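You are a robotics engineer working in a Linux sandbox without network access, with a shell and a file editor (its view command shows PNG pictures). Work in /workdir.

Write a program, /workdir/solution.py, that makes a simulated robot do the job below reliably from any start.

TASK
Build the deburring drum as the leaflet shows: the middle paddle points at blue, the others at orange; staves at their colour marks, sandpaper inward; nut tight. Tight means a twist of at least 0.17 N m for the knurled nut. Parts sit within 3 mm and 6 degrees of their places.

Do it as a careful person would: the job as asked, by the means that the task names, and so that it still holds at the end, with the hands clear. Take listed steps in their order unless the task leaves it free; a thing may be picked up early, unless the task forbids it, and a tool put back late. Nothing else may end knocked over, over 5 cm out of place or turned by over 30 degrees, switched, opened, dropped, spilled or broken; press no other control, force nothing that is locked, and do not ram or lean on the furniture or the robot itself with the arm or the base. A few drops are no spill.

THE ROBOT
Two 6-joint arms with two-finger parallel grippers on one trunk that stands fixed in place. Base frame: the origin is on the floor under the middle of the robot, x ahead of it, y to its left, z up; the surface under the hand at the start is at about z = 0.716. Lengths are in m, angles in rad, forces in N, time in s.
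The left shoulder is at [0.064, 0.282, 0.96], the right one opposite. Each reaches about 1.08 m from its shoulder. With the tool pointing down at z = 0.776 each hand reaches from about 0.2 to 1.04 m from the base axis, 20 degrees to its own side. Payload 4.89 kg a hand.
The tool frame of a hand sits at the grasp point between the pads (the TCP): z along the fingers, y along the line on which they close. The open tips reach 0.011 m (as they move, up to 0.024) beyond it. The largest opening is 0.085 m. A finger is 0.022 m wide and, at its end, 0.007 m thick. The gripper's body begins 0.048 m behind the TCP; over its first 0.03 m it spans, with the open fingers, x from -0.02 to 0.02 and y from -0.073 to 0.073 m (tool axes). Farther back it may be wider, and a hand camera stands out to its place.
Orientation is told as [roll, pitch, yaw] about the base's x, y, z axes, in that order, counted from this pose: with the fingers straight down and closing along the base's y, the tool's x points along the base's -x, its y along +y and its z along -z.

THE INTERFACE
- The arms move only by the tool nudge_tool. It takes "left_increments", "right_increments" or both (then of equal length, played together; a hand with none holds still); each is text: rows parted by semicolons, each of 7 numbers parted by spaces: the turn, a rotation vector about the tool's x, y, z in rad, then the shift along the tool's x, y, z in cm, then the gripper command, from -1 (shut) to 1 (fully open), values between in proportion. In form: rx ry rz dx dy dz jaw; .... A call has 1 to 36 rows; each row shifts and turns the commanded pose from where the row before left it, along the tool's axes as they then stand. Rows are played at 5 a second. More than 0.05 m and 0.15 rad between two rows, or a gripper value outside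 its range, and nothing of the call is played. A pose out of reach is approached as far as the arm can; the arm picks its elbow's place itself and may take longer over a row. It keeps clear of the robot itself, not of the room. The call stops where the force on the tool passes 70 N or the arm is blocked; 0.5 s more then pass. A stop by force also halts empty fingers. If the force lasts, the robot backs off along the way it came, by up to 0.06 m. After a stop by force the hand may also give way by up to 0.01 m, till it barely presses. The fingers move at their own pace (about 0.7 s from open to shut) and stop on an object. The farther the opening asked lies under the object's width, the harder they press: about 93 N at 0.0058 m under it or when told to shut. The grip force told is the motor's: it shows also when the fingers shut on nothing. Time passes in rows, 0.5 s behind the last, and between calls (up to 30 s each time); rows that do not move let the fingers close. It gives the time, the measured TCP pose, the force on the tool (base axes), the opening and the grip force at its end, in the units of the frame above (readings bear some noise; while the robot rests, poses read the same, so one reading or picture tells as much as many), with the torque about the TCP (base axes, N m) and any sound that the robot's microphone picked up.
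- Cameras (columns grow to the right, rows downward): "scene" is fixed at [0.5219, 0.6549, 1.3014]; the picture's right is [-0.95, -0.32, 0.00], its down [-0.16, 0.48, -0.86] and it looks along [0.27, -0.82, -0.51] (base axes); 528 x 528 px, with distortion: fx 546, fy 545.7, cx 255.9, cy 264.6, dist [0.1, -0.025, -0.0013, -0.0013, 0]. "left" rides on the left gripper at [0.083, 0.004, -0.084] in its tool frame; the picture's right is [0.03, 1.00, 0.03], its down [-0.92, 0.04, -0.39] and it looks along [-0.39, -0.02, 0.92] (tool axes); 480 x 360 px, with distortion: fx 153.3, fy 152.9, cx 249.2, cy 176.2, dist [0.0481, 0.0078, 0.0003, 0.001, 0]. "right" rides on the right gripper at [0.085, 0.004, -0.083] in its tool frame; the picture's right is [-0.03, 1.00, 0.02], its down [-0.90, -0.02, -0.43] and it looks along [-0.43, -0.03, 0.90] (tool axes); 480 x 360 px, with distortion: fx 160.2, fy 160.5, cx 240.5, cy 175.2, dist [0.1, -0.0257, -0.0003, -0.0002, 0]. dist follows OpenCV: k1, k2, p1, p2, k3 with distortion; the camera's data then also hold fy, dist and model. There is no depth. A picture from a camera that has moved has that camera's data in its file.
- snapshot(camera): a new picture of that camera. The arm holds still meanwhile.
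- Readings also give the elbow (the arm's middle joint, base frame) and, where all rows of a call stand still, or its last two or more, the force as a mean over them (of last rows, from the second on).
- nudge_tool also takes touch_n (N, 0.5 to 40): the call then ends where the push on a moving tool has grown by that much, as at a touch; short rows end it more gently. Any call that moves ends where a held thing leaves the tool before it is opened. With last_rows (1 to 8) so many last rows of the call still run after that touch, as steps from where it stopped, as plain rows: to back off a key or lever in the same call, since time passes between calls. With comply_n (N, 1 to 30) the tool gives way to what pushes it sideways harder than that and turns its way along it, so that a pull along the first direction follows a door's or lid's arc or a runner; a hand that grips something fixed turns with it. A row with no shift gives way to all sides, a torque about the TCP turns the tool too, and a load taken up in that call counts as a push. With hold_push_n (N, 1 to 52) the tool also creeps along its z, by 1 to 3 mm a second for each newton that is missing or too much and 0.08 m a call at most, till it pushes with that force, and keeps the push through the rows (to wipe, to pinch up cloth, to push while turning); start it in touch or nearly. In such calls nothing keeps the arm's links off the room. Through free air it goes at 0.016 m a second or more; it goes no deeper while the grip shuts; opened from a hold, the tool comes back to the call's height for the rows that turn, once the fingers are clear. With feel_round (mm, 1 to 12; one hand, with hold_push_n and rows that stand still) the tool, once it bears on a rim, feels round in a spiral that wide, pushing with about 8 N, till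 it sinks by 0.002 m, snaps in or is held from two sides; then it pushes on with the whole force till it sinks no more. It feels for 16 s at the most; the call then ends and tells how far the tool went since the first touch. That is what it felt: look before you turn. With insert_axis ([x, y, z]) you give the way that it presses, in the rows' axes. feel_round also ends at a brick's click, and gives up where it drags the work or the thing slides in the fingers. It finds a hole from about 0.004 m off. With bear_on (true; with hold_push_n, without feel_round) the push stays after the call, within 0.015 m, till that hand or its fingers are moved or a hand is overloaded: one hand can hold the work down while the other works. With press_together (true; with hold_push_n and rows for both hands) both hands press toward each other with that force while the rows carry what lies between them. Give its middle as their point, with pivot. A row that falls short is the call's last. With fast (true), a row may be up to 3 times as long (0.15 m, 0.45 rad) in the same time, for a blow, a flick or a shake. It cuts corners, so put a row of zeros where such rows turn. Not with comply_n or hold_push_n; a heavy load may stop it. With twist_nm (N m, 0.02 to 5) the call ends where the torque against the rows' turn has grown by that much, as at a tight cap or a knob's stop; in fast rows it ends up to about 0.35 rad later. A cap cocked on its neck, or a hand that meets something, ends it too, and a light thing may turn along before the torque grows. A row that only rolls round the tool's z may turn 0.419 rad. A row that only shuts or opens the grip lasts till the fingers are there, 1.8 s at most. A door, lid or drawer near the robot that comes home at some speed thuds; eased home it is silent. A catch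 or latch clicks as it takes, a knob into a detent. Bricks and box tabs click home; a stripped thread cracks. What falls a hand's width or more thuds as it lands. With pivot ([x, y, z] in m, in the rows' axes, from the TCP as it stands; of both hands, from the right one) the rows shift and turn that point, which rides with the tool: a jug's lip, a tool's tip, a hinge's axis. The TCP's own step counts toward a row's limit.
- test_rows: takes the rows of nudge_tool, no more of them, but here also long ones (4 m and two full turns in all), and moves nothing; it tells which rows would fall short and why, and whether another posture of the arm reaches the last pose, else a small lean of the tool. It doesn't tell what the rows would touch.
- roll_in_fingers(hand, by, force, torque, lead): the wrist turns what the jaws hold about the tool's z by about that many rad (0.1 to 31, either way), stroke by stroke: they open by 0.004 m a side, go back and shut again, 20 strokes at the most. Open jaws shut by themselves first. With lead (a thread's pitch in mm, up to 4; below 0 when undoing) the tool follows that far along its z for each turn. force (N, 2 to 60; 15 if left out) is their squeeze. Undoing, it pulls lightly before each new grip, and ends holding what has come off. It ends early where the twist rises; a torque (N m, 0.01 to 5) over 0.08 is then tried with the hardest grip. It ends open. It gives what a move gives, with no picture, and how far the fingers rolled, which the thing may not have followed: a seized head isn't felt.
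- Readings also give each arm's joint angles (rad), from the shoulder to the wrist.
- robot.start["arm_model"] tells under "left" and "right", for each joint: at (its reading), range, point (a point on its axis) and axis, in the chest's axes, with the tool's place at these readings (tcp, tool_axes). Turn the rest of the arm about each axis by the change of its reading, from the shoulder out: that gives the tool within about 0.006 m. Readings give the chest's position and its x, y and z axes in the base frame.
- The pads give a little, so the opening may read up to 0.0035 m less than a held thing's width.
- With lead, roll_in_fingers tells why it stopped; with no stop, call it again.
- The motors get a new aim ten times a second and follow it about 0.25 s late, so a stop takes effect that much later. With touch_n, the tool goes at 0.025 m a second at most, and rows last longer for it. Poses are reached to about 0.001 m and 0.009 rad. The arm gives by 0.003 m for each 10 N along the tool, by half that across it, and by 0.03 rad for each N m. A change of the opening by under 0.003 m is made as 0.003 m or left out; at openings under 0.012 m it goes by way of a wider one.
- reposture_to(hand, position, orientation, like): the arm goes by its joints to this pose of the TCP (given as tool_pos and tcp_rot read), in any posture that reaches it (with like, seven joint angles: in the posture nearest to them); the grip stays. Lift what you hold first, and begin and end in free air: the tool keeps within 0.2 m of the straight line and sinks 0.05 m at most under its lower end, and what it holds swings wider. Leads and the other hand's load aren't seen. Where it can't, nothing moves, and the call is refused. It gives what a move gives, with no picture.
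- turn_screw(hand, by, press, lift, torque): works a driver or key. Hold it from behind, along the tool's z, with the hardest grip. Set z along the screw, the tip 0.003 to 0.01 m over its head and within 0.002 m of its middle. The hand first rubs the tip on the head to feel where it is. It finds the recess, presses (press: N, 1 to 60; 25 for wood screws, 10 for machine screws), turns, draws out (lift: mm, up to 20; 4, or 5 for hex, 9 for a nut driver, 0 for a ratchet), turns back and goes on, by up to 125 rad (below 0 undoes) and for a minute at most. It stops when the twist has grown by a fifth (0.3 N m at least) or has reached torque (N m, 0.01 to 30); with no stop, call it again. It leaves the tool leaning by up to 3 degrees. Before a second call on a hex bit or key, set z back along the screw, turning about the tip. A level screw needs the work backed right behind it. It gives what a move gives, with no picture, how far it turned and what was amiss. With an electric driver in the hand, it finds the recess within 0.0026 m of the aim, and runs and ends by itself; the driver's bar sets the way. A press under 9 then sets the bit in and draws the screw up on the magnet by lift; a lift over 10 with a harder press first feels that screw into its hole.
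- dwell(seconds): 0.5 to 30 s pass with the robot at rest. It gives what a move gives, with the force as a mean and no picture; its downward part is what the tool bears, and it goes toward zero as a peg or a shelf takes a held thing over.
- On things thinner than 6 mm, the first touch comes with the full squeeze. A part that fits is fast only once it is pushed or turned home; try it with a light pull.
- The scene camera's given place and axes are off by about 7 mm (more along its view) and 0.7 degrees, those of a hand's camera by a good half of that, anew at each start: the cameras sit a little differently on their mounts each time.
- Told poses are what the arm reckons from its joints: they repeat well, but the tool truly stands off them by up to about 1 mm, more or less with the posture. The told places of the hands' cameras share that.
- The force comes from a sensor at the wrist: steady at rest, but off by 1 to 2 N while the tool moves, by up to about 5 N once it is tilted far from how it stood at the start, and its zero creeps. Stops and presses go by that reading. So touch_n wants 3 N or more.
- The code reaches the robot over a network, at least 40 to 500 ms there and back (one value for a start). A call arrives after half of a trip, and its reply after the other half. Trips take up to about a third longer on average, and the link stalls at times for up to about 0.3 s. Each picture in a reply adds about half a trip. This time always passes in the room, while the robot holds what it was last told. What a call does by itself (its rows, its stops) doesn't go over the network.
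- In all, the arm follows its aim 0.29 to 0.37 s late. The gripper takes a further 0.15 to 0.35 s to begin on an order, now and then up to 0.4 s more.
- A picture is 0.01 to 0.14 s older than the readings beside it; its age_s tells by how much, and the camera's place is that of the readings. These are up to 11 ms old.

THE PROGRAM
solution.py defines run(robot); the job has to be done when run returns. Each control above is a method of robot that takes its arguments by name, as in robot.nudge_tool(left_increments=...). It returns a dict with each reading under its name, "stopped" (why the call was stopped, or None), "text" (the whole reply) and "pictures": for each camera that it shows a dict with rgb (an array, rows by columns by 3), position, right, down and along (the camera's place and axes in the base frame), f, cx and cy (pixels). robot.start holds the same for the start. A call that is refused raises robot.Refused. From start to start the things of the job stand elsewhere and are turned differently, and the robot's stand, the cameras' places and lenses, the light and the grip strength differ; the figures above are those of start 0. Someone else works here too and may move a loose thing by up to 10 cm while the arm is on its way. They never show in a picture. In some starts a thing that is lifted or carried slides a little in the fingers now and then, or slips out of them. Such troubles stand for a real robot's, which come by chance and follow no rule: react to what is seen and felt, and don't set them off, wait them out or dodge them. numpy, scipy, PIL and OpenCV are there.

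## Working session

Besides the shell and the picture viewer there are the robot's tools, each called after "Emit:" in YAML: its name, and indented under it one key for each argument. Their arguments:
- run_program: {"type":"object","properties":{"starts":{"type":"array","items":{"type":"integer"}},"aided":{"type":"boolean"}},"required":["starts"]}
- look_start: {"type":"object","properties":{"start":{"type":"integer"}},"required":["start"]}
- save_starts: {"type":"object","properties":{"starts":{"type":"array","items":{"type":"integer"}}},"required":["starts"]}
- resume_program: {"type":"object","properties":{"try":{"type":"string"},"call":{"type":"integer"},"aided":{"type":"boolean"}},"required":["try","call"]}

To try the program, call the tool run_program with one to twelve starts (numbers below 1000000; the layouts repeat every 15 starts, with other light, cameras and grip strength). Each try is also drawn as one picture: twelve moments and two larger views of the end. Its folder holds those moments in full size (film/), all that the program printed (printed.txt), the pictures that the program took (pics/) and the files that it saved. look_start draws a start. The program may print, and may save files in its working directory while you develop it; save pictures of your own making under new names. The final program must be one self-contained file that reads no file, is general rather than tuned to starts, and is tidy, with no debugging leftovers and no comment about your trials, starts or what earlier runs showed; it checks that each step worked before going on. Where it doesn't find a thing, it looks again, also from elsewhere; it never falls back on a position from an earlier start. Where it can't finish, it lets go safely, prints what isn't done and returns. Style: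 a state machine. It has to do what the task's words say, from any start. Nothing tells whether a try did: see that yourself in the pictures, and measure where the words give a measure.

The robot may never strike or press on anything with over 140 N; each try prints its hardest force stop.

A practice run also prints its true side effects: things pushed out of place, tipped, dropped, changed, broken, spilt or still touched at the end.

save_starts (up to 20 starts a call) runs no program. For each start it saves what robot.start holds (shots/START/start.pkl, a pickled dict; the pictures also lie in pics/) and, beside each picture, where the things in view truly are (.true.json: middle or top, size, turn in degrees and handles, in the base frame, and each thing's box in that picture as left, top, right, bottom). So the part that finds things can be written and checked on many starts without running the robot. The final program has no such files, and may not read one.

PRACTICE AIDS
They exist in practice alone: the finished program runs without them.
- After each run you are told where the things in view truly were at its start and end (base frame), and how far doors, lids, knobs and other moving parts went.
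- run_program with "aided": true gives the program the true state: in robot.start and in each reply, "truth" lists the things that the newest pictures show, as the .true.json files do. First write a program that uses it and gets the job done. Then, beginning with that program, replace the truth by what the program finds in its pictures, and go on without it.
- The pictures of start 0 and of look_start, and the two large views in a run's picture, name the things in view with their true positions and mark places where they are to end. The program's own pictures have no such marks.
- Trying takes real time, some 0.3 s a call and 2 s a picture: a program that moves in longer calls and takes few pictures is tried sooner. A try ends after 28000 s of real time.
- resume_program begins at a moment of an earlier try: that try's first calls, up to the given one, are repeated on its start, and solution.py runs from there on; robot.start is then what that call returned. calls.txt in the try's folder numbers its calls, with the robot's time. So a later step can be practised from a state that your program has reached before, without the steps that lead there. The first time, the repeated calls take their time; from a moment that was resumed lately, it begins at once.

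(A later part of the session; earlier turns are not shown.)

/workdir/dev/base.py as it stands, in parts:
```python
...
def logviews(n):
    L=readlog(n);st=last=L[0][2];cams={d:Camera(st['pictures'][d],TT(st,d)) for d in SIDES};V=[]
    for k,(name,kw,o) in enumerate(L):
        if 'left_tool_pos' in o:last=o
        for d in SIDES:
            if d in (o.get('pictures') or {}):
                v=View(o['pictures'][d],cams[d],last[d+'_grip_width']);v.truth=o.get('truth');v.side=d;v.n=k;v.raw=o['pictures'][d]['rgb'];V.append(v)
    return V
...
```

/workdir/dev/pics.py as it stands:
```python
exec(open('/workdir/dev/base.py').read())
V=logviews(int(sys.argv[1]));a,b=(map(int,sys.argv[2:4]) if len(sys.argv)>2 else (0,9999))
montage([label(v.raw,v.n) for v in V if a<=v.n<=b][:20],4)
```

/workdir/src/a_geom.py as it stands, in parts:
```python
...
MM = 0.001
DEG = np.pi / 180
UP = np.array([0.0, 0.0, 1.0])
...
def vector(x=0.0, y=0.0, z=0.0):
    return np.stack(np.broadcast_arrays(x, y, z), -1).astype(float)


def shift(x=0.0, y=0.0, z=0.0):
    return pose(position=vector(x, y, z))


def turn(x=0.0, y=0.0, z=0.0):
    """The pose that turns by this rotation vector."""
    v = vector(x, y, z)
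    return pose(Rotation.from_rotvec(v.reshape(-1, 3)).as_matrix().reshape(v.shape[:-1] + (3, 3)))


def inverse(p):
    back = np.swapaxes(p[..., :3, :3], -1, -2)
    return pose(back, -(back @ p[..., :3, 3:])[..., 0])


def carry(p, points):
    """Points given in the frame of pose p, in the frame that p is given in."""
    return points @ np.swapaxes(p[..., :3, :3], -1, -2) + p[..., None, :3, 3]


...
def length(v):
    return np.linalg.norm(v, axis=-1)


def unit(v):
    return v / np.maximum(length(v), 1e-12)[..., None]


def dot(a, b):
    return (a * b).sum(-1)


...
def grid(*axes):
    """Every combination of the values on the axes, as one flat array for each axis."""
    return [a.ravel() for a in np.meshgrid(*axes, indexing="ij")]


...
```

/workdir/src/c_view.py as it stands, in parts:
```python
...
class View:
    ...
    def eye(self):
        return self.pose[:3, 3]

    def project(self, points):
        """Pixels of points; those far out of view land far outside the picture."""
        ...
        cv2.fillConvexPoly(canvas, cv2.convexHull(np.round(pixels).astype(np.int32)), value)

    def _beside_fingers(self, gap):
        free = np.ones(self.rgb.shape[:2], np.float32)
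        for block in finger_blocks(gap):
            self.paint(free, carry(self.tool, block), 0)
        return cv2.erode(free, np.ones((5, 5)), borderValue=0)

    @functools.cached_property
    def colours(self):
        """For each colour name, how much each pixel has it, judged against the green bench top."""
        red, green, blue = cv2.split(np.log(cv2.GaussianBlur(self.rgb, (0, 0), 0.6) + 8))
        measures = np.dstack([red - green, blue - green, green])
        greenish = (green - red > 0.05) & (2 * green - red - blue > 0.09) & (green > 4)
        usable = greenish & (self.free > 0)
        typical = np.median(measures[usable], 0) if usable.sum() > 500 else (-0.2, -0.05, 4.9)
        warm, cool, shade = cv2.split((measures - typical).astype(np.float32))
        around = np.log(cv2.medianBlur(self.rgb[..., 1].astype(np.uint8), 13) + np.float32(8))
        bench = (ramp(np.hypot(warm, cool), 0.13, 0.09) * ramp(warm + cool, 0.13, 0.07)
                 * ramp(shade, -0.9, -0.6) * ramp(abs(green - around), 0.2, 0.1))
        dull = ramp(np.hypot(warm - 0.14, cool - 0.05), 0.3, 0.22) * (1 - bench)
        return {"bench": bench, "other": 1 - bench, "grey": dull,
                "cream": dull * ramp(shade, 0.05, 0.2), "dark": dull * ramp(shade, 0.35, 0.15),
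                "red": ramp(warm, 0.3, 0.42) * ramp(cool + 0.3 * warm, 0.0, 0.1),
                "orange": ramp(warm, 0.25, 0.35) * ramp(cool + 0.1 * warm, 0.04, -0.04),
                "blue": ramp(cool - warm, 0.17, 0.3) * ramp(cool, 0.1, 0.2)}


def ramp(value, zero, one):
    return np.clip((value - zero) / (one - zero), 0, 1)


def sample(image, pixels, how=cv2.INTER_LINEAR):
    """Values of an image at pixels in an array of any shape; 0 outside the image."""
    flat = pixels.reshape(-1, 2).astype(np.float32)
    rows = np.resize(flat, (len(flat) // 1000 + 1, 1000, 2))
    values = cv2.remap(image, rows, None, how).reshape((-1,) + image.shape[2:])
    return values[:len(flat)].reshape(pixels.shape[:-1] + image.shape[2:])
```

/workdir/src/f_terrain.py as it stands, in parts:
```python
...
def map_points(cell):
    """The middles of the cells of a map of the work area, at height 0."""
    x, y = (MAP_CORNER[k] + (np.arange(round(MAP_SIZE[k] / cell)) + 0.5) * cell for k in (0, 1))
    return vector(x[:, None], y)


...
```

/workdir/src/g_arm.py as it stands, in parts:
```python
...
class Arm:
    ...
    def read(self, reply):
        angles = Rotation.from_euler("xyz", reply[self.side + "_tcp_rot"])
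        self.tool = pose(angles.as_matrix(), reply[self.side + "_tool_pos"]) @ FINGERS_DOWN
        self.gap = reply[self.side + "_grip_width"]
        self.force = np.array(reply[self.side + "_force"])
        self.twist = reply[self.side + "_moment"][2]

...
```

```bash
cd /workdir
cat > src/d_shapes.py <<'E'


# --------------------------------------- the parts, in mm at their middle size

def regular(radius, corners=28):
    """A regular outline with a flat toward +x at this distance from the middle."""
    angle = (np.arange(corners) + 0.5) * 2 * np.pi / corners
    return radius / np.cos(np.pi / corners) * vector(np.cos(angle), np.sin(angle))


def oblong(x0, x1, y0, y1):
    return vector([x0, x1, x1, x0], [y0, y0, y1, y1])


def around(outline, times):
    return list(carry(turn(z=np.arange(times) * 2 * np.pi / times), outline))


def ring_area(inner, outer, z):
    points = oblong_area(-outer, outer, -outer, outer, z)
    return points[(length(points[:, :2]) >= inner) & (length(points[:, :2]) <= outer)]


def oblong_area(x0, x1, y0, y1, z):
    return vector(*grid(np.linspace(x0, x1, int(x1 - x0) // 2 + 1), np.linspace(y0, y1, int(y1 - y0) // 2 + 1)), z)


def frame_area(half_x, half_y, width):
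    points = oblong_area(-half_x - width, half_x + width, -half_y - width, half_y + width, 0)
    return points[(abs(points[:, 0]) > half_x) | (abs(points[:, 1]) > half_y)]


def edge_samples(start, end, faces, spans, sign):
    """Samples along an edge: point, direction, both faces' normals and spans, and contrast."""
    count = max(1, round(length(end - start) / (5 if length(end - start) > 25 else 3.5)))
    return [[MM * (start + (k + 0.5) / count * (end - start)), unit(end - start), *faces,
             *(MM * np.array(spans)), (sign, 0, 0)] for k in range(count)]


def line_drawing(outline, sign):
    """The edges of a flat mark or a hole; sign is 1 where the inside is brighter, -1 where darker."""
    normal = unit(np.cross(outline[1] - outline[0], outline[2] - outline[1]))
    return [row for a, b in zip(outline, np.roll(outline, -1, 0))
            for row in edge_samples(a, b, (normal, normal), (unit(np.cross(normal, b - a)),) * 2, sign)]


class Prism:
    """An upright convex prism; `bright` says that its top is brighter than what lies around it."""

    def __init__(self, outline, foot, top, bright=False):
        self.corners = MM * np.vstack([outline + foot * UP, outline + top * UP])
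        sides = np.roll(outline, -1, 0) - outline
        normals = unit(np.cross(sides, UP))
        self.normals = np.vstack([normals, UP, -UP])
        self.limits = MM * np.r_[dot(normals, outline), top, -foot]
        rise, self.edges = (top - foot) * UP, []
        for k, (corner, side, normal) in enumerate(zip(outline + foot * UP, sides, normals)):
            across = -np.ptp(outline @ normal) * normal
            self.edges += edge_samples(corner + rise, corner + rise + side, (UP, normal), (across, -rise), bright)
            if not bright:
                self.edges += edge_samples(corner, corner + side, (-UP, normal), (across, rise), 0)
            if len(outline) == 4:
                self.edges += edge_samples(corner, corner + rise, (normal, normals[k - 1]), (side, -sides[k - 1]), 0)


class Kind:
    """The shape and the looks of a kind of part.

    `zones` are areas with the colour that they show when the part rests on the bench;
    `folds` is how many turns about its z leave it the same.
    """

    def __init__(self, name, prisms, marks, zones, folds):
        self.name, self.prisms, self.folds = name, prisms, folds
        self.zones = [(colour, MM * points) for colour, points in zones]
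        drawn = [row for outline, sign in marks for row in line_drawing(outline, sign)]
        self.edges = np.array([row for prism in prisms for row in prism.edges] + drawn, float)
        self.corners = np.vstack([prism.corners for prism in prisms])
        self.radius = length(self.corners[:, :2]).max()


ROUND = 24
SLOT_RADIUS, SLOT_FLOOR, PLATE_TOP, HEX_TOP, SPINDLE_TOP = 45.75, 5, 20, 134, 154.3
RACK_SLOTS = shift(*grid([-38.1 * MM, 38.1 * MM], [-52.2 * MM, 0, 52.2 * MM]), SLOT_FLOOR * MM)

BASE = Kind(
    "base", [Prism(regular(61, 36), 0, PLATE_TOP, True), Prism(regular(6, 6), PLATE_TOP, HEX_TOP + 1),
             Prism(regular(4, 8), HEX_TOP, SPINDLE_TOP)],
    [(outline + PLATE_TOP * UP, -1)
     for outline in around(oblong(41.7, 49.8, -22.5, 22.5), 6) + around(oblong(52.65, 58.1, -9.25, 9.25), 6)],
    [("cream", ring_area(12, 38, 20)), ("other", ring_area(40, 57, 20)), ("bench", ring_area(68, 80, 5))], 6)
PADDLE = Kind(
    "paddle", [Prism(regular(12.4, 18), 0, 21)] + [Prism(o, 0, 10.3) for o in around(oblong(11, 35, -1.5, 1.5), 3)],
    [(regular(7.5, 6) + 21 * UP, -1)],
    [("dark", ring_area(5, 11, 17)), ("other", np.vstack(around(oblong_area(18, 33, 0, 0, 6), 3))),
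     ("bench", ring_area(20, 44, 3))], 3)
DISC = Kind(
    "end disc", [Prism(regular(61, 36), 0, 13, True), Prism(regular(14.4, 6), 13, 27.4)],
    [(regular(6.65, 6) + 27.4 * UP, -1)],
    [("cream", ring_area(20, 38, 13)), ("cream", ring_area(42, 52, 13)), ("bench", ring_area(68, 80, 3))], 6)
BEARING = Kind(
    "bearing", [Prism(regular(16), 0, 9)],
    [(regular(13.3) + 9 * UP, -1), (regular(10.25, 20) + 9 * UP, 1), (regular(7.9, 16) + 9 * UP, -1)],
    [("grey", ring_area(8, 14, 8)), ("bench", ring_area(19, 28, 3))], ROUND)
PULLEY = Kind(
    "pulley", [Prism(regular(25.5), 0, 16)], [(regular(7.45, 6) + 16 * UP, -1)],
    [("red", ring_area(10, 17, 15)), ("red", ring_area(18, 23, 15)), ("bench", ring_area(30, 38, 5))], 6)
NUT = Kind(
    "nut", [Prism(regular(14.8), 0, 14.8)], [(regular(4.7, 12) + 14.8 * UP, -1)],
    [("dark", ring_area(6, 13, 13)), ("bench", ring_area(19, 30, 5))], ROUND)
STAVE = Kind(
    "stave", [Prism(oblong(-21.5, 21.5, -3, 3), 0, 88)], [], [], 1)
RACK = Kind(
    "rack", [Prism(oblong(-70.5, 70.5, -70.5, 70.5), 0, 20)], [],
    [("stave", np.vstack(carry(RACK_SLOTS, MM * oblong_area(-18, 18, 0, 0, 80))) / MM),
     ("other", oblong_area(-66, 66, -66, 66, 20)), ("bench", frame_area(78, 78, 12))], 2)


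class Thing:
    """A part where it is believed to be: by itself, or seated in the rack or on the base."""

    def __init__(self, kind, where, size, colour=None):
        self.kind, self.size, self.colour = kind, size, colour
        self.holder, self.local = None, where

    def __str__(self):
        return f"{self.colour} {self.kind.name}" if self.colour else self.kind.name

    @property
    def pose(self):
        return self.local if self.holder is None else self.holder.seat(self.local)

    @property
    def position(self):
        return self.pose[:3, 3]

    def seat(self, local):
        """A pose given on this thing at its middle size, in the base frame."""
        return self.pose @ pose(local[..., :3, :3], self.size * local[..., :3, 3])

    def put(self, where, holder=None):
        self.local, self.holder = where, holder

    def points(self, local):
        return carry(self.pose, self.size * local)

    def bodies(self):
        return [self.points(prism.corners) for prism in self.kind.prisms]

    def hides(self, points, eye):
        """Which of the points this thing hides from the eye."""
        local = carry(inverse(self.pose), np.vstack([points, eye])) / self.size
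        points, way = local[:-1], local[-1] - local[:-1]
        hidden = np.zeros(len(points), bool)
        for prism in self.kind.prisms:
            rate = way @ prism.normals.T
            reach = (prism.limits - 0.3 * MM - points @ prism.normals.T) / np.where(rate == 0, 1e-12, rate)
            enters, leaves = np.where(rate < 0, reach, 0).max(1), np.where(rate >= 0, reach, 1).min(1)
            hidden |= enters < leaves
        return hidden
E
cat > src/e_vision.py <<'E'


# ------------------------------------------------- fitting parts to pictures

def in_sight(view, points, things):
    seen = sample(view.free, view.project(points)) > 0.9
    for thing in things:
        if seen.any():
            seen[seen] = ~thing.hides(points[seen], view.eye)
    return seen


class Outline:
    """Those edges of some things that a view should show, past all things in `scene`."""

    def __init__(self, view, things, scene):
        edges = np.vstack([thing.size * thing.kind.edges[:, :6] @ thing.pose[:3, :3].T for thing in things])
        points = np.vstack([thing.points(thing.kind.edges[:, 0]) for thing in things])
        sign = np.concatenate([thing.kind.edges[:, 6, 0] for thing in things])
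        pixels = view.project(points)
        normal = unit(view.project(points + 1e-4 * edges[:, 1]) - pixels) @ [[0, 1], [-1, 0]]
        widths = dot(view.project(points[:, None] + edges[:, 4:6]) - pixels[:, None], normal[:, None])
        facing = dot(edges[:, 2:4], unit(view.eye - points)[:, None])
        drawn = dot(edges[:, 2], edges[:, 3]) > 0.5
        crease = (facing > 0).all(1) & ~drawn & (sign == 0)
        keep = np.where(drawn | (sign != 0), facing[:, 0] > 0.2, (facing > 0).any(1))
        keep &= ~crease | (abs(widths).min(1) > 3)
        keep[keep] = in_sight(view, points[keep], things + [other for other in scene if other not in things])
        self.view, self.points, self.pixels, self.normal = view, points[keep], pixels[keep], normal[keep]
        self.sign, self.crease = (sign * np.sign(widths[:, 0]))[keep], crease[keep]

    def contrast(self, pixels, how=cv2.INTER_LINEAR):
        """How strongly the picture steps across each edge at these pixels, and which way."""
        slopes = [sample(image, pixels, how) for image in self.view.slopes]
        x, y = self.normal.T[..., None]
        across, along = slopes[0] * x + slopes[1] * y, slopes[0] * y - slopes[1] * x
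        rising = np.sign(across.sum(-1))
        return np.maximum(length(across) - 0.5 * length(along), 0) * (rising * self.sign >= 0), rising

    def scores(self, offsets):
        """How well the outline fits when the things are shifted by each of the offsets."""
        strength, _ = self.contrast(self.view.project(self.points + offsets[:, None]))
        return (np.sqrt(np.minimum(strength / 60, 1)) - 0.3) @ np.where(self.crease, 0.3, 1)

    def match(self, reach):
        """Finds each edge in the picture within `reach` pixels of where it is expected."""
        steps = np.linspace(-reach - 0.5, reach + 0.5, int(8 * reach) + 5)
        strength, rising = self.contrast(self.pixels + steps[:, None, None] * self.normal, cv2.INTER_CUBIC)
        before, here, after = strength[:-2], strength[1:-1], strength[2:]
        peaks = here * ((here >= before) & (here > after))
        best = (peaks / (1 + (steps[1:-1, None] / reach) ** 2)).argmax(0), np.arange(len(self.points))
        between = (after - before)[best] / np.maximum((4 * here - 2 * after - 2 * before)[best], 1e-6)
        self.miss = steps[1:-1][best[0]] + np.clip(between, -0.5, 0.5) * (steps[1] - steps[0])
        self.found = self.pixels + self.miss[:, None] * self.normal
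        self.clarity, self.rising = ramp(peaks[best], 3, 16), rising[1:-1][best]
        return self

    def equations(self, spread):
        """Misses in pixels, their weights, and how a shift of each point would change them."""
        pixels = self.view.project(self.points)
        miss = dot(self.found - pixels, self.normal)
        slope = dot(self.view.project(self.points[:, None] + 1e-5 * np.eye(3)) - pixels[:, None],
                    self.normal[:, None]) / 1e-5
        return miss, 4 * self.clarity * np.where(self.crease, 0.5, 1) / (1 + (miss / spread) ** 2), slope

    def leverage(self, slope, frame):
        """How the misses change with shifts along and turns about the axes of a frame."""
        return np.c_[slope @ frame[:3, :3], np.cross(self.points - frame[:3, 3], slope) @ frame[:3, :3]]


def support(outlines):
    """The share of the expected edges that the pictures show, and how many were expected."""
    there = np.concatenate([((o.clarity > 0.25) & (abs(o.miss) < 1.0))[~o.crease] for o in outlines])
    return there.sum() / (len(there) + 2), len(there)


class Estimate:
    """Least squares over named groups of unknowns, each with a spread that it is expected within."""

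    def __init__(self, spreads):
        ends = np.cumsum([len(spread) for spread in spreads.values()])
        self.columns = {name: np.arange(end - len(spreads[name]), end) for name, end in zip(spreads, ends)}
        self.prior = 1 / np.maximum(np.concatenate(list(spreads.values())), 1e-6) ** 2
        self.values = np.zeros(len(self.prior))

    def __getitem__(self, name):
        return self.values[self.columns[name]]

    def motion(self, name):
        return shift(*self[name][:3]) @ turn(*self[name][3:6])

    def improve(self, equations):
        matrix, pull = np.diag(self.prior), -self.prior * self.values
        for miss, weight, terms in equations:
            columns = np.concatenate([self.columns[name] for name in terms])
            slopes = np.column_stack(list(terms.values()))
            matrix[np.ix_(columns, columns)] += slopes.T * weight @ slopes
            pull[columns] += slopes.T @ (weight * miss)
        self.values += np.linalg.solve(matrix, pull)


def sweep(views, group, scene, radius, yaws=(0.0,)):
    """Slides and turns a thing, with what it holds, over the bench to where its edges fit best."""
    thing, start, best = group[0], group[0].local, -np.inf
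    steps = np.linspace(-radius, radius, 2 * int(radius / (1.2 * MM)) + 1)
    offsets = vector(*grid(steps, steps))
    for yaw in yaws:
        thing.local = shift(*start[:3, 3]) @ turn(z=yaw) @ pose(start[:3, :3])
        scores = sum(Outline(view, group, scene).scores(offsets) for view in views)
        if scores.max() > best:
            best, where = scores.max(), shift(*offsets[scores.argmax()]) @ thing.local
    thing.local = where


ON_THE_BENCH = (5 * MM, 5 * MM, 0.3 * MM, 0, 0, 10 * DEG)


def refine(views, group, scene, spread=ON_THE_BENCH, frame=None, reaches=(2, 1.5, 1, 1)):
    """Fits a thing, with what it holds, to the edges in the views and returns their support.

    `spread` says how far it may be off along and about the axes of `frame`.
    """
    thing, start = group[0], group[0].local
    frame = shift(*thing.position) if frame is None else frame
    estimate = Estimate({"move": spread, "bloom": [0.3]})
    for reach in reaches:
        outlines, equations = [Outline(view, group, scene).match(reach) for view in views], []
        for outline in outlines:
            miss, weight, slope = outline.equations(0.7 * reach)
            equations.append((miss - estimate["bloom"] * outline.rising, weight,
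                              {"move": outline.leverage(slope, frame), "bloom": outline.rising}))
        estimate.improve(equations)
        thing.local = frame @ estimate.motion("move") @ inverse(frame) @ start
    return support(outlines)


class TopView:
    """The colours of several views, laid over each other as seen from above."""

    CELL = 0.003

    def __init__(self, views, bench_height):
        self.views, self.ground = views, map_points(self.CELL) + bench_height * UP
        self.layer = functools.cache(self._layer)

    def _layer(self, colour, height):
        points, total, weights = self.ground[::4, ::4] + height * UP + (1.5 * self.CELL, 1.5 * self.CELL, 0), 0, 1e-3
        size = self.ground.shape[1::-1]
        for view in self.views:
            way = view.eye - points
            pixels = cv2.resize(view.project(points).astype(np.float32), size)
            weight = cv2.resize((way[..., 2] ** 2 / length(way) ** 5).astype(np.float32), size)
            weight *= cv2.remap(view.free, pixels, None, cv2.INTER_LINEAR)
            total = total + weight * cv2.remap(view.colours[colour], pixels, None, cv2.INTER_LINEAR)
            weights = weights + weight
        return total / weights

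    def sightings(self, zones, size, yaws, most):
        """The likeliest poses for a thing with these zones, each with a score up to 1."""
        best, best_yaw = np.zeros((2,) + self.ground.shape[:2])
        for yaw in yaws:
            score = 1
            for colour, points in zones:
                cells = np.round(carry(turn(z=yaw), size * points)[:, :2] / self.CELL).astype(int)
                reach = abs(cells).max()
                kernel = np.zeros((2 * reach + 1,) * 2, np.float32)
                np.add.at(kernel, tuple((cells + reach).T), 1 / len(cells))
                score = score * cv2.filter2D(self.layer(colour, round(size * points[0, 2], 3)), -1, kernel)
            best_yaw[score > best], best = yaw, np.maximum(score, best)
        found = []
        while len(found) < most and best.max() > 0.05:
            cell = np.unravel_index(best.argmax(), best.shape)
            found.append((best[cell], shift(*self.ground[cell]) @ turn(z=best_yaw[cell])))
            best[length(self.ground - self.ground[cell]) < length(zones[0][1][:, :2]).max() + 0.012] = 0
        return found
E
python - <<'E'
s=open('/workdir/src/c_view.py').read()
s=s.replace("    @functools.cached_property\n    def colours(self):",'''    @functools.cached_property
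    def slopes(self):
        return [cv2.Scharr(self.rgb, -1, dx, 1 - dx, scale=1 / 32) for dx in (1, 0)]

    @functools.cached_property
    def colours(self):''')
a=s.index('        return {"bench"');b=s.index('\n\ndef ramp')
s=s[:a]+'''        orange = ramp(warm, 0.25, 0.35) * ramp(cool + 0.1 * warm, 0.1, 0.0)
        blue = ramp(cool - warm, 0.17, 0.3) * ramp(cool, 0.1, 0.2)
        return {"bench": bench, "other": 1 - bench, "grey": dull,
                "cream": dull * ramp(shade, 0.05, 0.2), "dark": dull * ramp(shade, 0.35, 0.15),
                "red": ramp(warm, 0.3, 0.42) * ramp(cool + 0.3 * warm, 0.0, 0.1),
                "orange": orange, "blue": blue, "stave": np.maximum(orange, blue)}
'''+s[b:]
s=s.replace("rows = np.resize(flat, (len(flat) // 1000 + 1, 1000, 2))","rows = np.resize(flat, (len(flat) // 256 + 1, 256, 2))")
open('/workdir/src/c_view.py','w').write(s)
E
cat >> dev/base.py <<'E'
SURVEYS=sorted(glob.glob('/workdir/runs/01[56]_*'))
NAMES={'drum base':BASE,'drum paddle':PADDLE,'drum end disc':DISC,'ball bearing':BEARING,'drive pulley':PULLEY,'knurled nut':NUT,'sanding stave':STAVE,'stave rack':RACK}
def true_things(T,s=None):
    out=[]
    if s is None:
        b=[t for t in T if t['name']=='drum base'][0];s=(b['size'][0]/.122+b['size'][2]/.1543)/2
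    for t in T:
        k=NAMES.get(t['name'])
        if k:
            yaw=(t['yaw']+(180 if k in(STAVE,RACK) else 90))*DEG
            p=shift(*t['centre'][:2],t['foot_top_z'][0])@turn(z=yaw)@shift(x=-.008*s*(k is PADDLE))
            out.append(Thing(k,p,s));out[-1].tilt=t['tilt']
    return out
def all_truth(V): return list({(t['name'],tuple(np.round(t['centre'],2))):t for v in V for t in v.truth}.values())
E
cat > dev/t_det.py <<'E'
exec(open('/workdir/dev/base.py').read())
for d in SURVEYS:
    V=logviews(d);TR=true_things(all_truth(V));b=[t for t in TR if t.kind is BASE][0];t0=time.time()
    line=d[-2:]
    for VV,z0,s,kinds in (([V[0],V[1],V[2]],.72,1,[BASE]),(V,b.position[2],b.size,[RACK,DISC,PULLEY,PADDLE,BEARING,NUT])):
      top=TopView(VV,z0)
      for k in kinds:
        yaws=np.arange(0,360/k.folds,8)*DEG if k in(PADDLE,RACK) else [0]
        line+=' | '+k.name[-4:]+':'
        for sc,p in top.sightings(k.zones,s,yaws,{PADDLE:4,NUT:3,BEARING:3}.get(k,2)):
            t=min([t for t in TR if t.kind is not STAVE],key=lambda t:length((t.position-p[:3,3])[:2]));e=length((t.position-p[:3,3])[:2])
            line+=' %.2f%s'%(sc,('(%.0f)'%(e*1e3) if t.kind is k else t.kind.name[:2]) if e<.02 else 'X')
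    print(line,'%.1fs'%(time.time()-t0))
E
export OMP_NUM_THREADS=1 OPENBLAS_NUM_THREADS=1; python dev/t_det.py
```

```text
20 | base: 0.92(4) 0.75en | rack: 0.69(4) 0.18X | disc: 0.88(3) 0.49ba | lley: 0.81(3) 0.44X | ddle: 0.69(3) 0.66(3) 0.58(1) 0.51X | ring: 0.93(1) 0.90nu 0.72pa | nut: 0.93X 0.91X 0.90(2) 1.8s
21 | base: 0.72en 0.62(2) | rack: 0.73(4) 0.21X | disc: 0.83(2) 0.41ba | lley: 0.72(2) 0.63X | ddle: 0.67(3) 0.65(2) 0.64(2) 0.49X | ring: 0.89(4) 0.84nu 0.72X | nut: 0.89be 0.88(3) 0.75pa 1.8s
22 | base: 0.69(4) 0.42en | rack: 0.74(3) 0.24X | disc: 0.54(3) 0.50ba | lley: 0.74(4) 0.45X | ddle: 0.57(2) 0.49X 0.49X 0.48(3) | ring: 0.80X 0.77nu 0.76X | nut: 0.82(3) 0.71X 0.68pa 1.8s
23 | base: 0.73(11) 0.65en | rack: 0.74(3) 0.18X | disc: 0.55(4) 0.37ba | lley: 0.71X 0.70(1) | ddle: 0.55(1) 0.52(2) 0.51(1) 0.50X | ring: 0.77X 0.74nu 0.71(1) | nut: 0.77(3) 0.71X 0.70be 1.7s
24 | base: 0.94en 0.75(5) | rack: 0.64(7) 0.28X | disc: 0.56(4) 0.22ba | lley: 0.62(1) 0.37X | ddle: 0.67(1) 0.61(1) 0.53(0) 0.51X | ring: 0.71nu 0.70(4) 0.69pa | nut: 0.77(2) 0.75pa 0.69X 1.8s
25 | base: 0.82(5) 0.60en | rack: 0.74(2) 0.16X | disc: 0.63(2) 0.32ba | lley: 0.68X 0.66(4) | ddle: 0.64(4) 0.58(4) 0.56(4) 0.51X | ring: 0.85X 0.78(6) 0.77nu | nut: 0.81(5) 0.73be 0.72pa 1.7s
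26 | base: 0.81(7) 0.66en | rack: 0.54(1) 0.35X | disc: 0.77(1) 0.45ba | lley: 0.75(1) 0.61X | ddle: 0.63(3) 0.63(2) 0.62(3) 0.47X | ring: 0.84(2) 0.82X 0.77X | nut: 0.70be 0.68X 0.64X 1.8s
27 | base: 0.91(9) 0.80en | rack: 0.70(6) 0.23X | disc: 0.63(4) 0.46ba | lley: 0.63(2) 0.46X | ddle: 0.72(4) 0.60(3) 0.54(2) 0.53X | ring: 0.76nu 0.75(4) 0.70pa | nut: 0.82(2) 0.76pa 0.72pa 1.7s
28 | base: 0.38(7) 0.26X | rack: 0.63(4) 0.25X | disc: 0.67(4) 0.41ba | lley: 0.51X 0.26X | ddle: 0.58(1) 0.56(3) 0.53(6) 0.48X | ring: 0.82X 0.68(2) 0.66pa | nut: 0.70pa 0.69pa 0.65pa 1.8s
29 | base: 0.89(2) 0.84en | rack: 0.69(2) 0.17X | disc: 0.86(2) 0.50ba | lley: 0.77(4) 0.56X | ddle: 0.66(1) 0.65(3) 0.57X 0.52X | ring: 0.86(3) 0.85nu 0.81X | nut: 0.90(2) 0.74pa 0.72pa 1.7s
30 | base: 0.84(4) 0.72en | rack: 0.78(3) 0.30X | disc: 0.84(1) 0.47ba | lley: 0.75(2) 0.61X | ddle: 0.77(1) 0.76(1) 0.74(2) 0.49X | ring: 0.89(2) 0.87nu 0.72X | nut: 0.92(2) 0.90X 0.78be 1.8s
31 | base: 0.85(3) 0.43X | rack: 0.72(4) 0.27X | disc: 0.92(4) 0.42ba | lley: 0.75(4) 0.59X | ddle: 0.74(4) 0.73(3) 0.72(2) 0.51X | ring: 0.89(2) 0.87nu 0.72X | nut: 0.85(1) 0.79be 0.73pa 1.6s
34 | base: 0.78(5) 0.44en | rack: 0.68(2) 0.24X | disc: 0.87(2) 0.47ba | lley: 0.59(4) 0.55X | ddle: 0.62(4) 0.61(1) 0.49(1) 0.45X | ring: 0.84nu 0.78(3) 0.69pa | nut: 0.87(5) 0.72pa 0.69pa 1.9s
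```

```bash
cd /workdir && ls -la . src dev && wc -l src/*.py && cat src/a_geom.py src/b_hand.py
```

```text
.:
total 76
drwxr-xr-x  9 agent agent  4096 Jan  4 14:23 .
drwxr-xr-x 22 root  root   4096 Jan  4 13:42 ..
drwxr-xr-x  2 agent agent  4096 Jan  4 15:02 dev
drwxr-xr-x  2 agent agent  4096 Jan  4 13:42 pics
drwxr-xr-x 28 agent agent  4096 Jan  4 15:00 runs
drwxr-xr-x 22 agent agent  4096 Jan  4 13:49 shots
-rw-r--r--  1 agent agent   583 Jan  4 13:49 showtruth.py
-rw-r--r--  1 agent agent 25926 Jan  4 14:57 solution.py
drwxr-xr-x  2 agent agent  4096 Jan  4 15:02 src
drwxr-xr-x  3 agent agent  4096 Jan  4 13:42 start0
-rw-r--r--  1 agent agent   806 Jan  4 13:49 summ.py
drwxr-xr-x  2 agent agent  4096 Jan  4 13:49 v

dev:
total 124
drwxr-xr-x 2 agent agent 4096 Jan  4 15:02 .
drwxr-xr-x 9 agent agent 4096 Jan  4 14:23 ..
-rw-r--r-- 1 agent agent 2975 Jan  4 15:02 base.py
-rw-r--r-- 1 agent agent 2766 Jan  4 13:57 cal0.py
-rw-r--r-- 1 agent agent 2844 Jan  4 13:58 cal1.py
-rw-r--r-- 1 agent agent 1864 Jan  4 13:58 cal2.py
-rw-r--r-- 1 agent agent  928 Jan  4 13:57 cal7.npy
-rw-r--r-- 1 agent agent 1707 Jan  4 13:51 cam.py
-rw-r--r-- 1 agent agent 2323 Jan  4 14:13 e1.py
-rw-r--r-- 1 agent agent 2326 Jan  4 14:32 e2.py
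-rw-r--r-- 1 agent agent  961 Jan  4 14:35 e3.py
-rw-r--r-- 1 agent agent  773 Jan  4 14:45 e4.py
-rw-r--r-- 1 agent agent 1032 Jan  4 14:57 e5.py
-rw-r--r-- 1 agent agent  915 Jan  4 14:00 j.py
-rw-r--r-- 1 agent agent 1308 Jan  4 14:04 j2.py
-rw-r--r-- 1 agent agent 1627 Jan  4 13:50 lib0.py
-rw-r--r-- 1 agent agent 3380 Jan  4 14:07 lib1.py
-rw-r--r-- 1 agent agent 1200 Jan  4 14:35 lib2.py
-rw-r--r-- 1 agent agent  176 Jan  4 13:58 m7.npy
-rw-r--r-- 1 agent agent  423 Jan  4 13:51 mont.py
-rw-r--r-- 1 agent agent  769 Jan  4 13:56 mp.py
-rw-r--r-- 1 agent agent  192 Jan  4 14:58 pics.py
-rw-r--r-- 1 agent agent  636 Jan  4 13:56 r1.py
-rw-r--r-- 1 agent agent  950 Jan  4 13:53 reach.py
-rw-r--r-- 1 agent agent 1210 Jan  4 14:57 rec.py
-rw-r--r-- 1 agent agent  822 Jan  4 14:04 shapes.py
-rw-r--r-- 1 agent agent 1248 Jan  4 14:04 t.py
-rw-r--r-- 1 agent agent  165 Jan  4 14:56 t_col.py
-rw-r--r-- 1 agent agent  830 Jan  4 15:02 t_det.py
-rw-r--r-- 1 agent agent 1275 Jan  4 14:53 t_hand.py
-rw-r--r-- 1 agent agent  703 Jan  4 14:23 t_kin.py

src:
total 64
drwxr-xr-x 2 agent agent 4096 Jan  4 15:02 .
drwxr-xr-x 9 agent agent 4096 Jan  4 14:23 ..
-rw-r--r-- 1 agent agent 5458 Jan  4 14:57 a_geom.py
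-rw-r--r-- 1 agent agent 2112 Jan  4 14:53 b_hand.py
-rw-r--r-- 1 agent agent 4422 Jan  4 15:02 c_view.py
-rw-r--r-- 1 agent agent 7471 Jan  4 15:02 d_shapes.py
-rw-r--r-- 1 agent agent 9183 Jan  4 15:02 e_vision.py
-rw-r--r-- 1 agent agent 3362 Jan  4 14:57 f_terrain.py
-rw-r--r-- 1 agent agent 8527 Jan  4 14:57 g_arm.py
  151 src/a_geom.py
   46 src/b_hand.py
   93 src/c_view.py
  160 src/d_shapes.py
  175 src/e_vision.py
   78 src/f_terrain.py
  173 src/g_arm.py
  876 total
"""Builds the deburring drum with two arms and their hand cameras.

Lengths are in metres unless a name says mm; a pose is a 4 x 4 matrix in the base frame.
"""
import functools
import itertools

import cv2
import numpy as np
from scipy.spatial.transform import Rotation, Slerp

MM = 0.001
DEG = np.pi / 180
UP = np.array([0.0, 0.0, 1.0])
SIDES = ("left", "right")


class Trouble(Exception):
    """A step did not work; the state machine looks again and retries."""


# ---------------------------------------------------------------- geometry

def pose(rotation=np.eye(3), position=(0, 0, 0)):
    rotation, position = np.asarray(rotation, float), np.asarray(position, float)
    out = np.zeros(np.broadcast_shapes(rotation.shape[:-2], position.shape[:-1]) + (4, 4))
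    out[..., :3, :3], out[..., :3, 3], out[..., 3, 3] = rotation, position, 1
    return out


def vector(x=0.0, y=0.0, z=0.0):
    return np.stack(np.broadcast_arrays(x, y, z), -1).astype(float)


def shift(x=0.0, y=0.0, z=0.0):
    return pose(position=vector(x, y, z))


def turn(x=0.0, y=0.0, z=0.0):
    """The pose that turns by this rotation vector."""
    v = vector(x, y, z)
    return pose(Rotation.from_rotvec(v.reshape(-1, 3)).as_matrix().reshape(v.shape[:-1] + (3, 3)))


def inverse(p):
    back = np.swapaxes(p[..., :3, :3], -1, -2)
    return pose(back, -(back @ p[..., :3, 3:])[..., 0])


def carry(p, points):
    """Points given in the frame of pose p, in the frame that p is given in."""
    return points @ np.swapaxes(p[..., :3, :3], -1, -2) + p[..., None, :3, 3]


def rotvec(p):
    return Rotation.from_matrix(p[..., :3, :3]).as_rotvec()


def length(v):
    return np.linalg.norm(v, axis=-1)


def unit(v):
    return v / np.maximum(length(v), 1e-12)[..., None]


def dot(a, b):
    return (a * b).sum(-1)


def wrap(angle, period=2 * np.pi):
    return (angle + period / 2) % period - period / 2


def yaw_of(p):
    return np.arctan2(p[..., 1, 0], p[..., 0, 0])


def grid(*axes):
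    """Every combination of the values on the axes, as one flat array for each axis."""
    return [a.ravel() for a in np.meshgrid(*axes, indexing="ij")]


FINGERS_DOWN = turn(y=np.pi)


def leaning(yaw, lean):
    """A hand with level jaws; a lean above 0 tips it over toward `yaw` with the camera on top."""
    return turn(z=yaw) @ turn(y=lean) @ FINGERS_DOWN


# -------------------------------------------------------------- kinematics

class Linkage:
    """Closed-form kinematics of one arm in the posture family that it starts in.

    A posture is (heading, radius and height of the wrist, pitch, swing, roll).
    """

    def __init__(self, start, side):
        model = start["arm_model"][side]
        points, axes = np.array(model["point"]), np.array(model["axis"])
        self.root = np.array(start["chest position"]) + points[0] @ np.array(start["chest axes"])
        self.span = length(np.cross(points[[3, 4]] - points[[1, 3]], axes[1])).sum()
        self.offset = (points[5] - points[0]) @ axes[1]
        self.neck = abs((points[6] - points[5]) @ axes[5])
        self.hand = abs((model["tcp"] - points[5]) @ axes[6])
        self.most_roll = model["range"][6][1]

    @staticmethod
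    def _plane(heading):
        return vector(np.cos(heading), np.sin(heading)), vector(-np.sin(heading), np.cos(heading))

    def posture(self, tool):
        x, y, z = tool[..., :3, 0], tool[..., :3, 1], tool[..., :3, 2]
        centre = tool[..., :3, 3] - self.hand * z - self.root
        skew = np.arcsin(np.clip(self.offset / length(centre[..., :2]), -1, 1))
        heading = np.arctan2(centre[..., 1], centre[..., 0]) - skew
        out, across = self._plane(heading)
        neck = unit(np.cross(z, across))
        wrist = centre - self.neck * neck
        return np.stack([heading, dot(wrist, out), wrist[..., 2],
                         np.arctan2(neck[..., 2], dot(neck, out)),
                         np.arcsin(np.clip(dot(z, across), -1, 1)),
                         np.arctan2(-dot(y, neck), -dot(x, neck))], -1)

    def _wrist(self, posture):
        heading, radius, height, pitch = np.moveaxis(posture[..., :4, None], -2, 0)
        out, across = self._plane(heading[..., 0])
        wrist = self.root + radius * out + self.offset * across + height * UP
        return wrist, np.cos(pitch) * out + np.sin(pitch) * UP, across

    def tool(self, posture):
        wrist, neck, across = self._wrist(posture)
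        swing, roll = posture[..., 4:5], posture[..., 5:6]
        z = np.cos(swing) * np.cross(across, neck) + np.sin(swing) * across
        x = np.sin(roll) * np.cross(z, neck) - np.cos(roll) * neck
        return pose(np.stack([x, np.cross(z, x), z], -1), wrist + self.neck * neck + self.hand * z)

    def knuckles(self, posture):
        """Middles of the round housings of the wrist joints."""
        wrist, neck, across = self._wrist(posture)
        return np.stack([wrist + self.neck * neck, wrist, wrist - self.offset / 2 * across,
                         wrist - self.offset * across], -2)

    def slack(self, posture):
        """How far the arm is from being stretched out; below 0 where the posture won't do."""
        slack = self.span - 0.006 - np.hypot(posture[..., 1], posture[..., 2])
        fine = ((posture[..., 1] > 0.25) & (posture[..., 3] > -0.9) & (posture[..., 3] < 1.5)
                & (abs(posture[..., 4]) < 1.15) & (abs(posture[..., 5]) < self.most_roll - 0.08))
        return np.where(fine, slack, -1.0)


# ---------------------------------------------------------------- the hand

WIDEST = 0.085


def fingertip(gap):
    """How far the fingertips reach beyond the TCP at this opening."""
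    return np.sqrt(0.0575 ** 2 - (gap / 2 - 0.0055) ** 2) - 0.033


def loft(*sections):
    """The corners of a block through two sections (z, x from, x to, y from, y to), in mm."""
    return MM * np.array([[[(x, y, z) for y in ys] for x in (x0, x1)] for z, x0, x1, *ys in sections])


def finger_blocks(gap):
    """Fingers, their links and the palm as blocks in the tool frame."""
    tip, half = fingertip(gap) / MM, gap / 2 / MM
    finger = [loft((tip, -11, 11, half, half + 7.5), (tip - 38, -11, 11, half, half + 13)),
              loft((tip - 35, -14, 14, half, half + 26), (-62, -14, 14, 25, 64 + half / 4)),
              loft((tip - 39, -19.5, 19.5, half, half + 14), (-62, -19.5, 19.5, 6, 22 + half / 3))]
    palm = loft((-48, -20, 20, -30, 30), (-78, -20, 20, -62, 62))
    return finger + [block * (1, -1, 1) for block in finger] + [palm]


def block_skin(block, spacing=0.007):
    """Points all over the surface of a block."""
    counts = [int(length(np.diff(block, axis=a)).max() / spacing) + 2 for a in range(3)]
    share = np.stack(grid(*(np.linspace(0, 1, n) for n in counts)))
    share = share[:, ((share == 0) | (share == 1)).any(0)]
    return np.einsum("in,jn,kn,ijkc->nc", *np.stack([1 - share, share], 1), block)


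def hand_skin(gap, lens):
    """Points all over the hand and its camera, in the tool frame."""
    x, y, z = lens / MM
    blocks = finger_blocks(gap) + [
        loft((-78, -20, 20, -42, 42), (-102, -32, 32, -38, 38)),
        loft((-82, -58, -36, -20, 20), (-121, -58, -36, -20, 20)),
        loft((z + 4, -12 + x, 17 + x, y - 16, y + 16), (z - 30, x - 10, x + 23, y - 16, y + 16)),
        loft((z - 10, x - 12, x, -4, 4), (-121, 30, 45, -4, 4))]
    angle, back = grid(np.arange(0, 360, 12) * DEG, np.arange(0.102, 0.24, 0.012))
    barrel = vector(0.04 * np.cos(angle), 0.04 * np.sin(angle), -back)
    return np.vstack([block_skin(block) for block in blocks] + [barrel])
```

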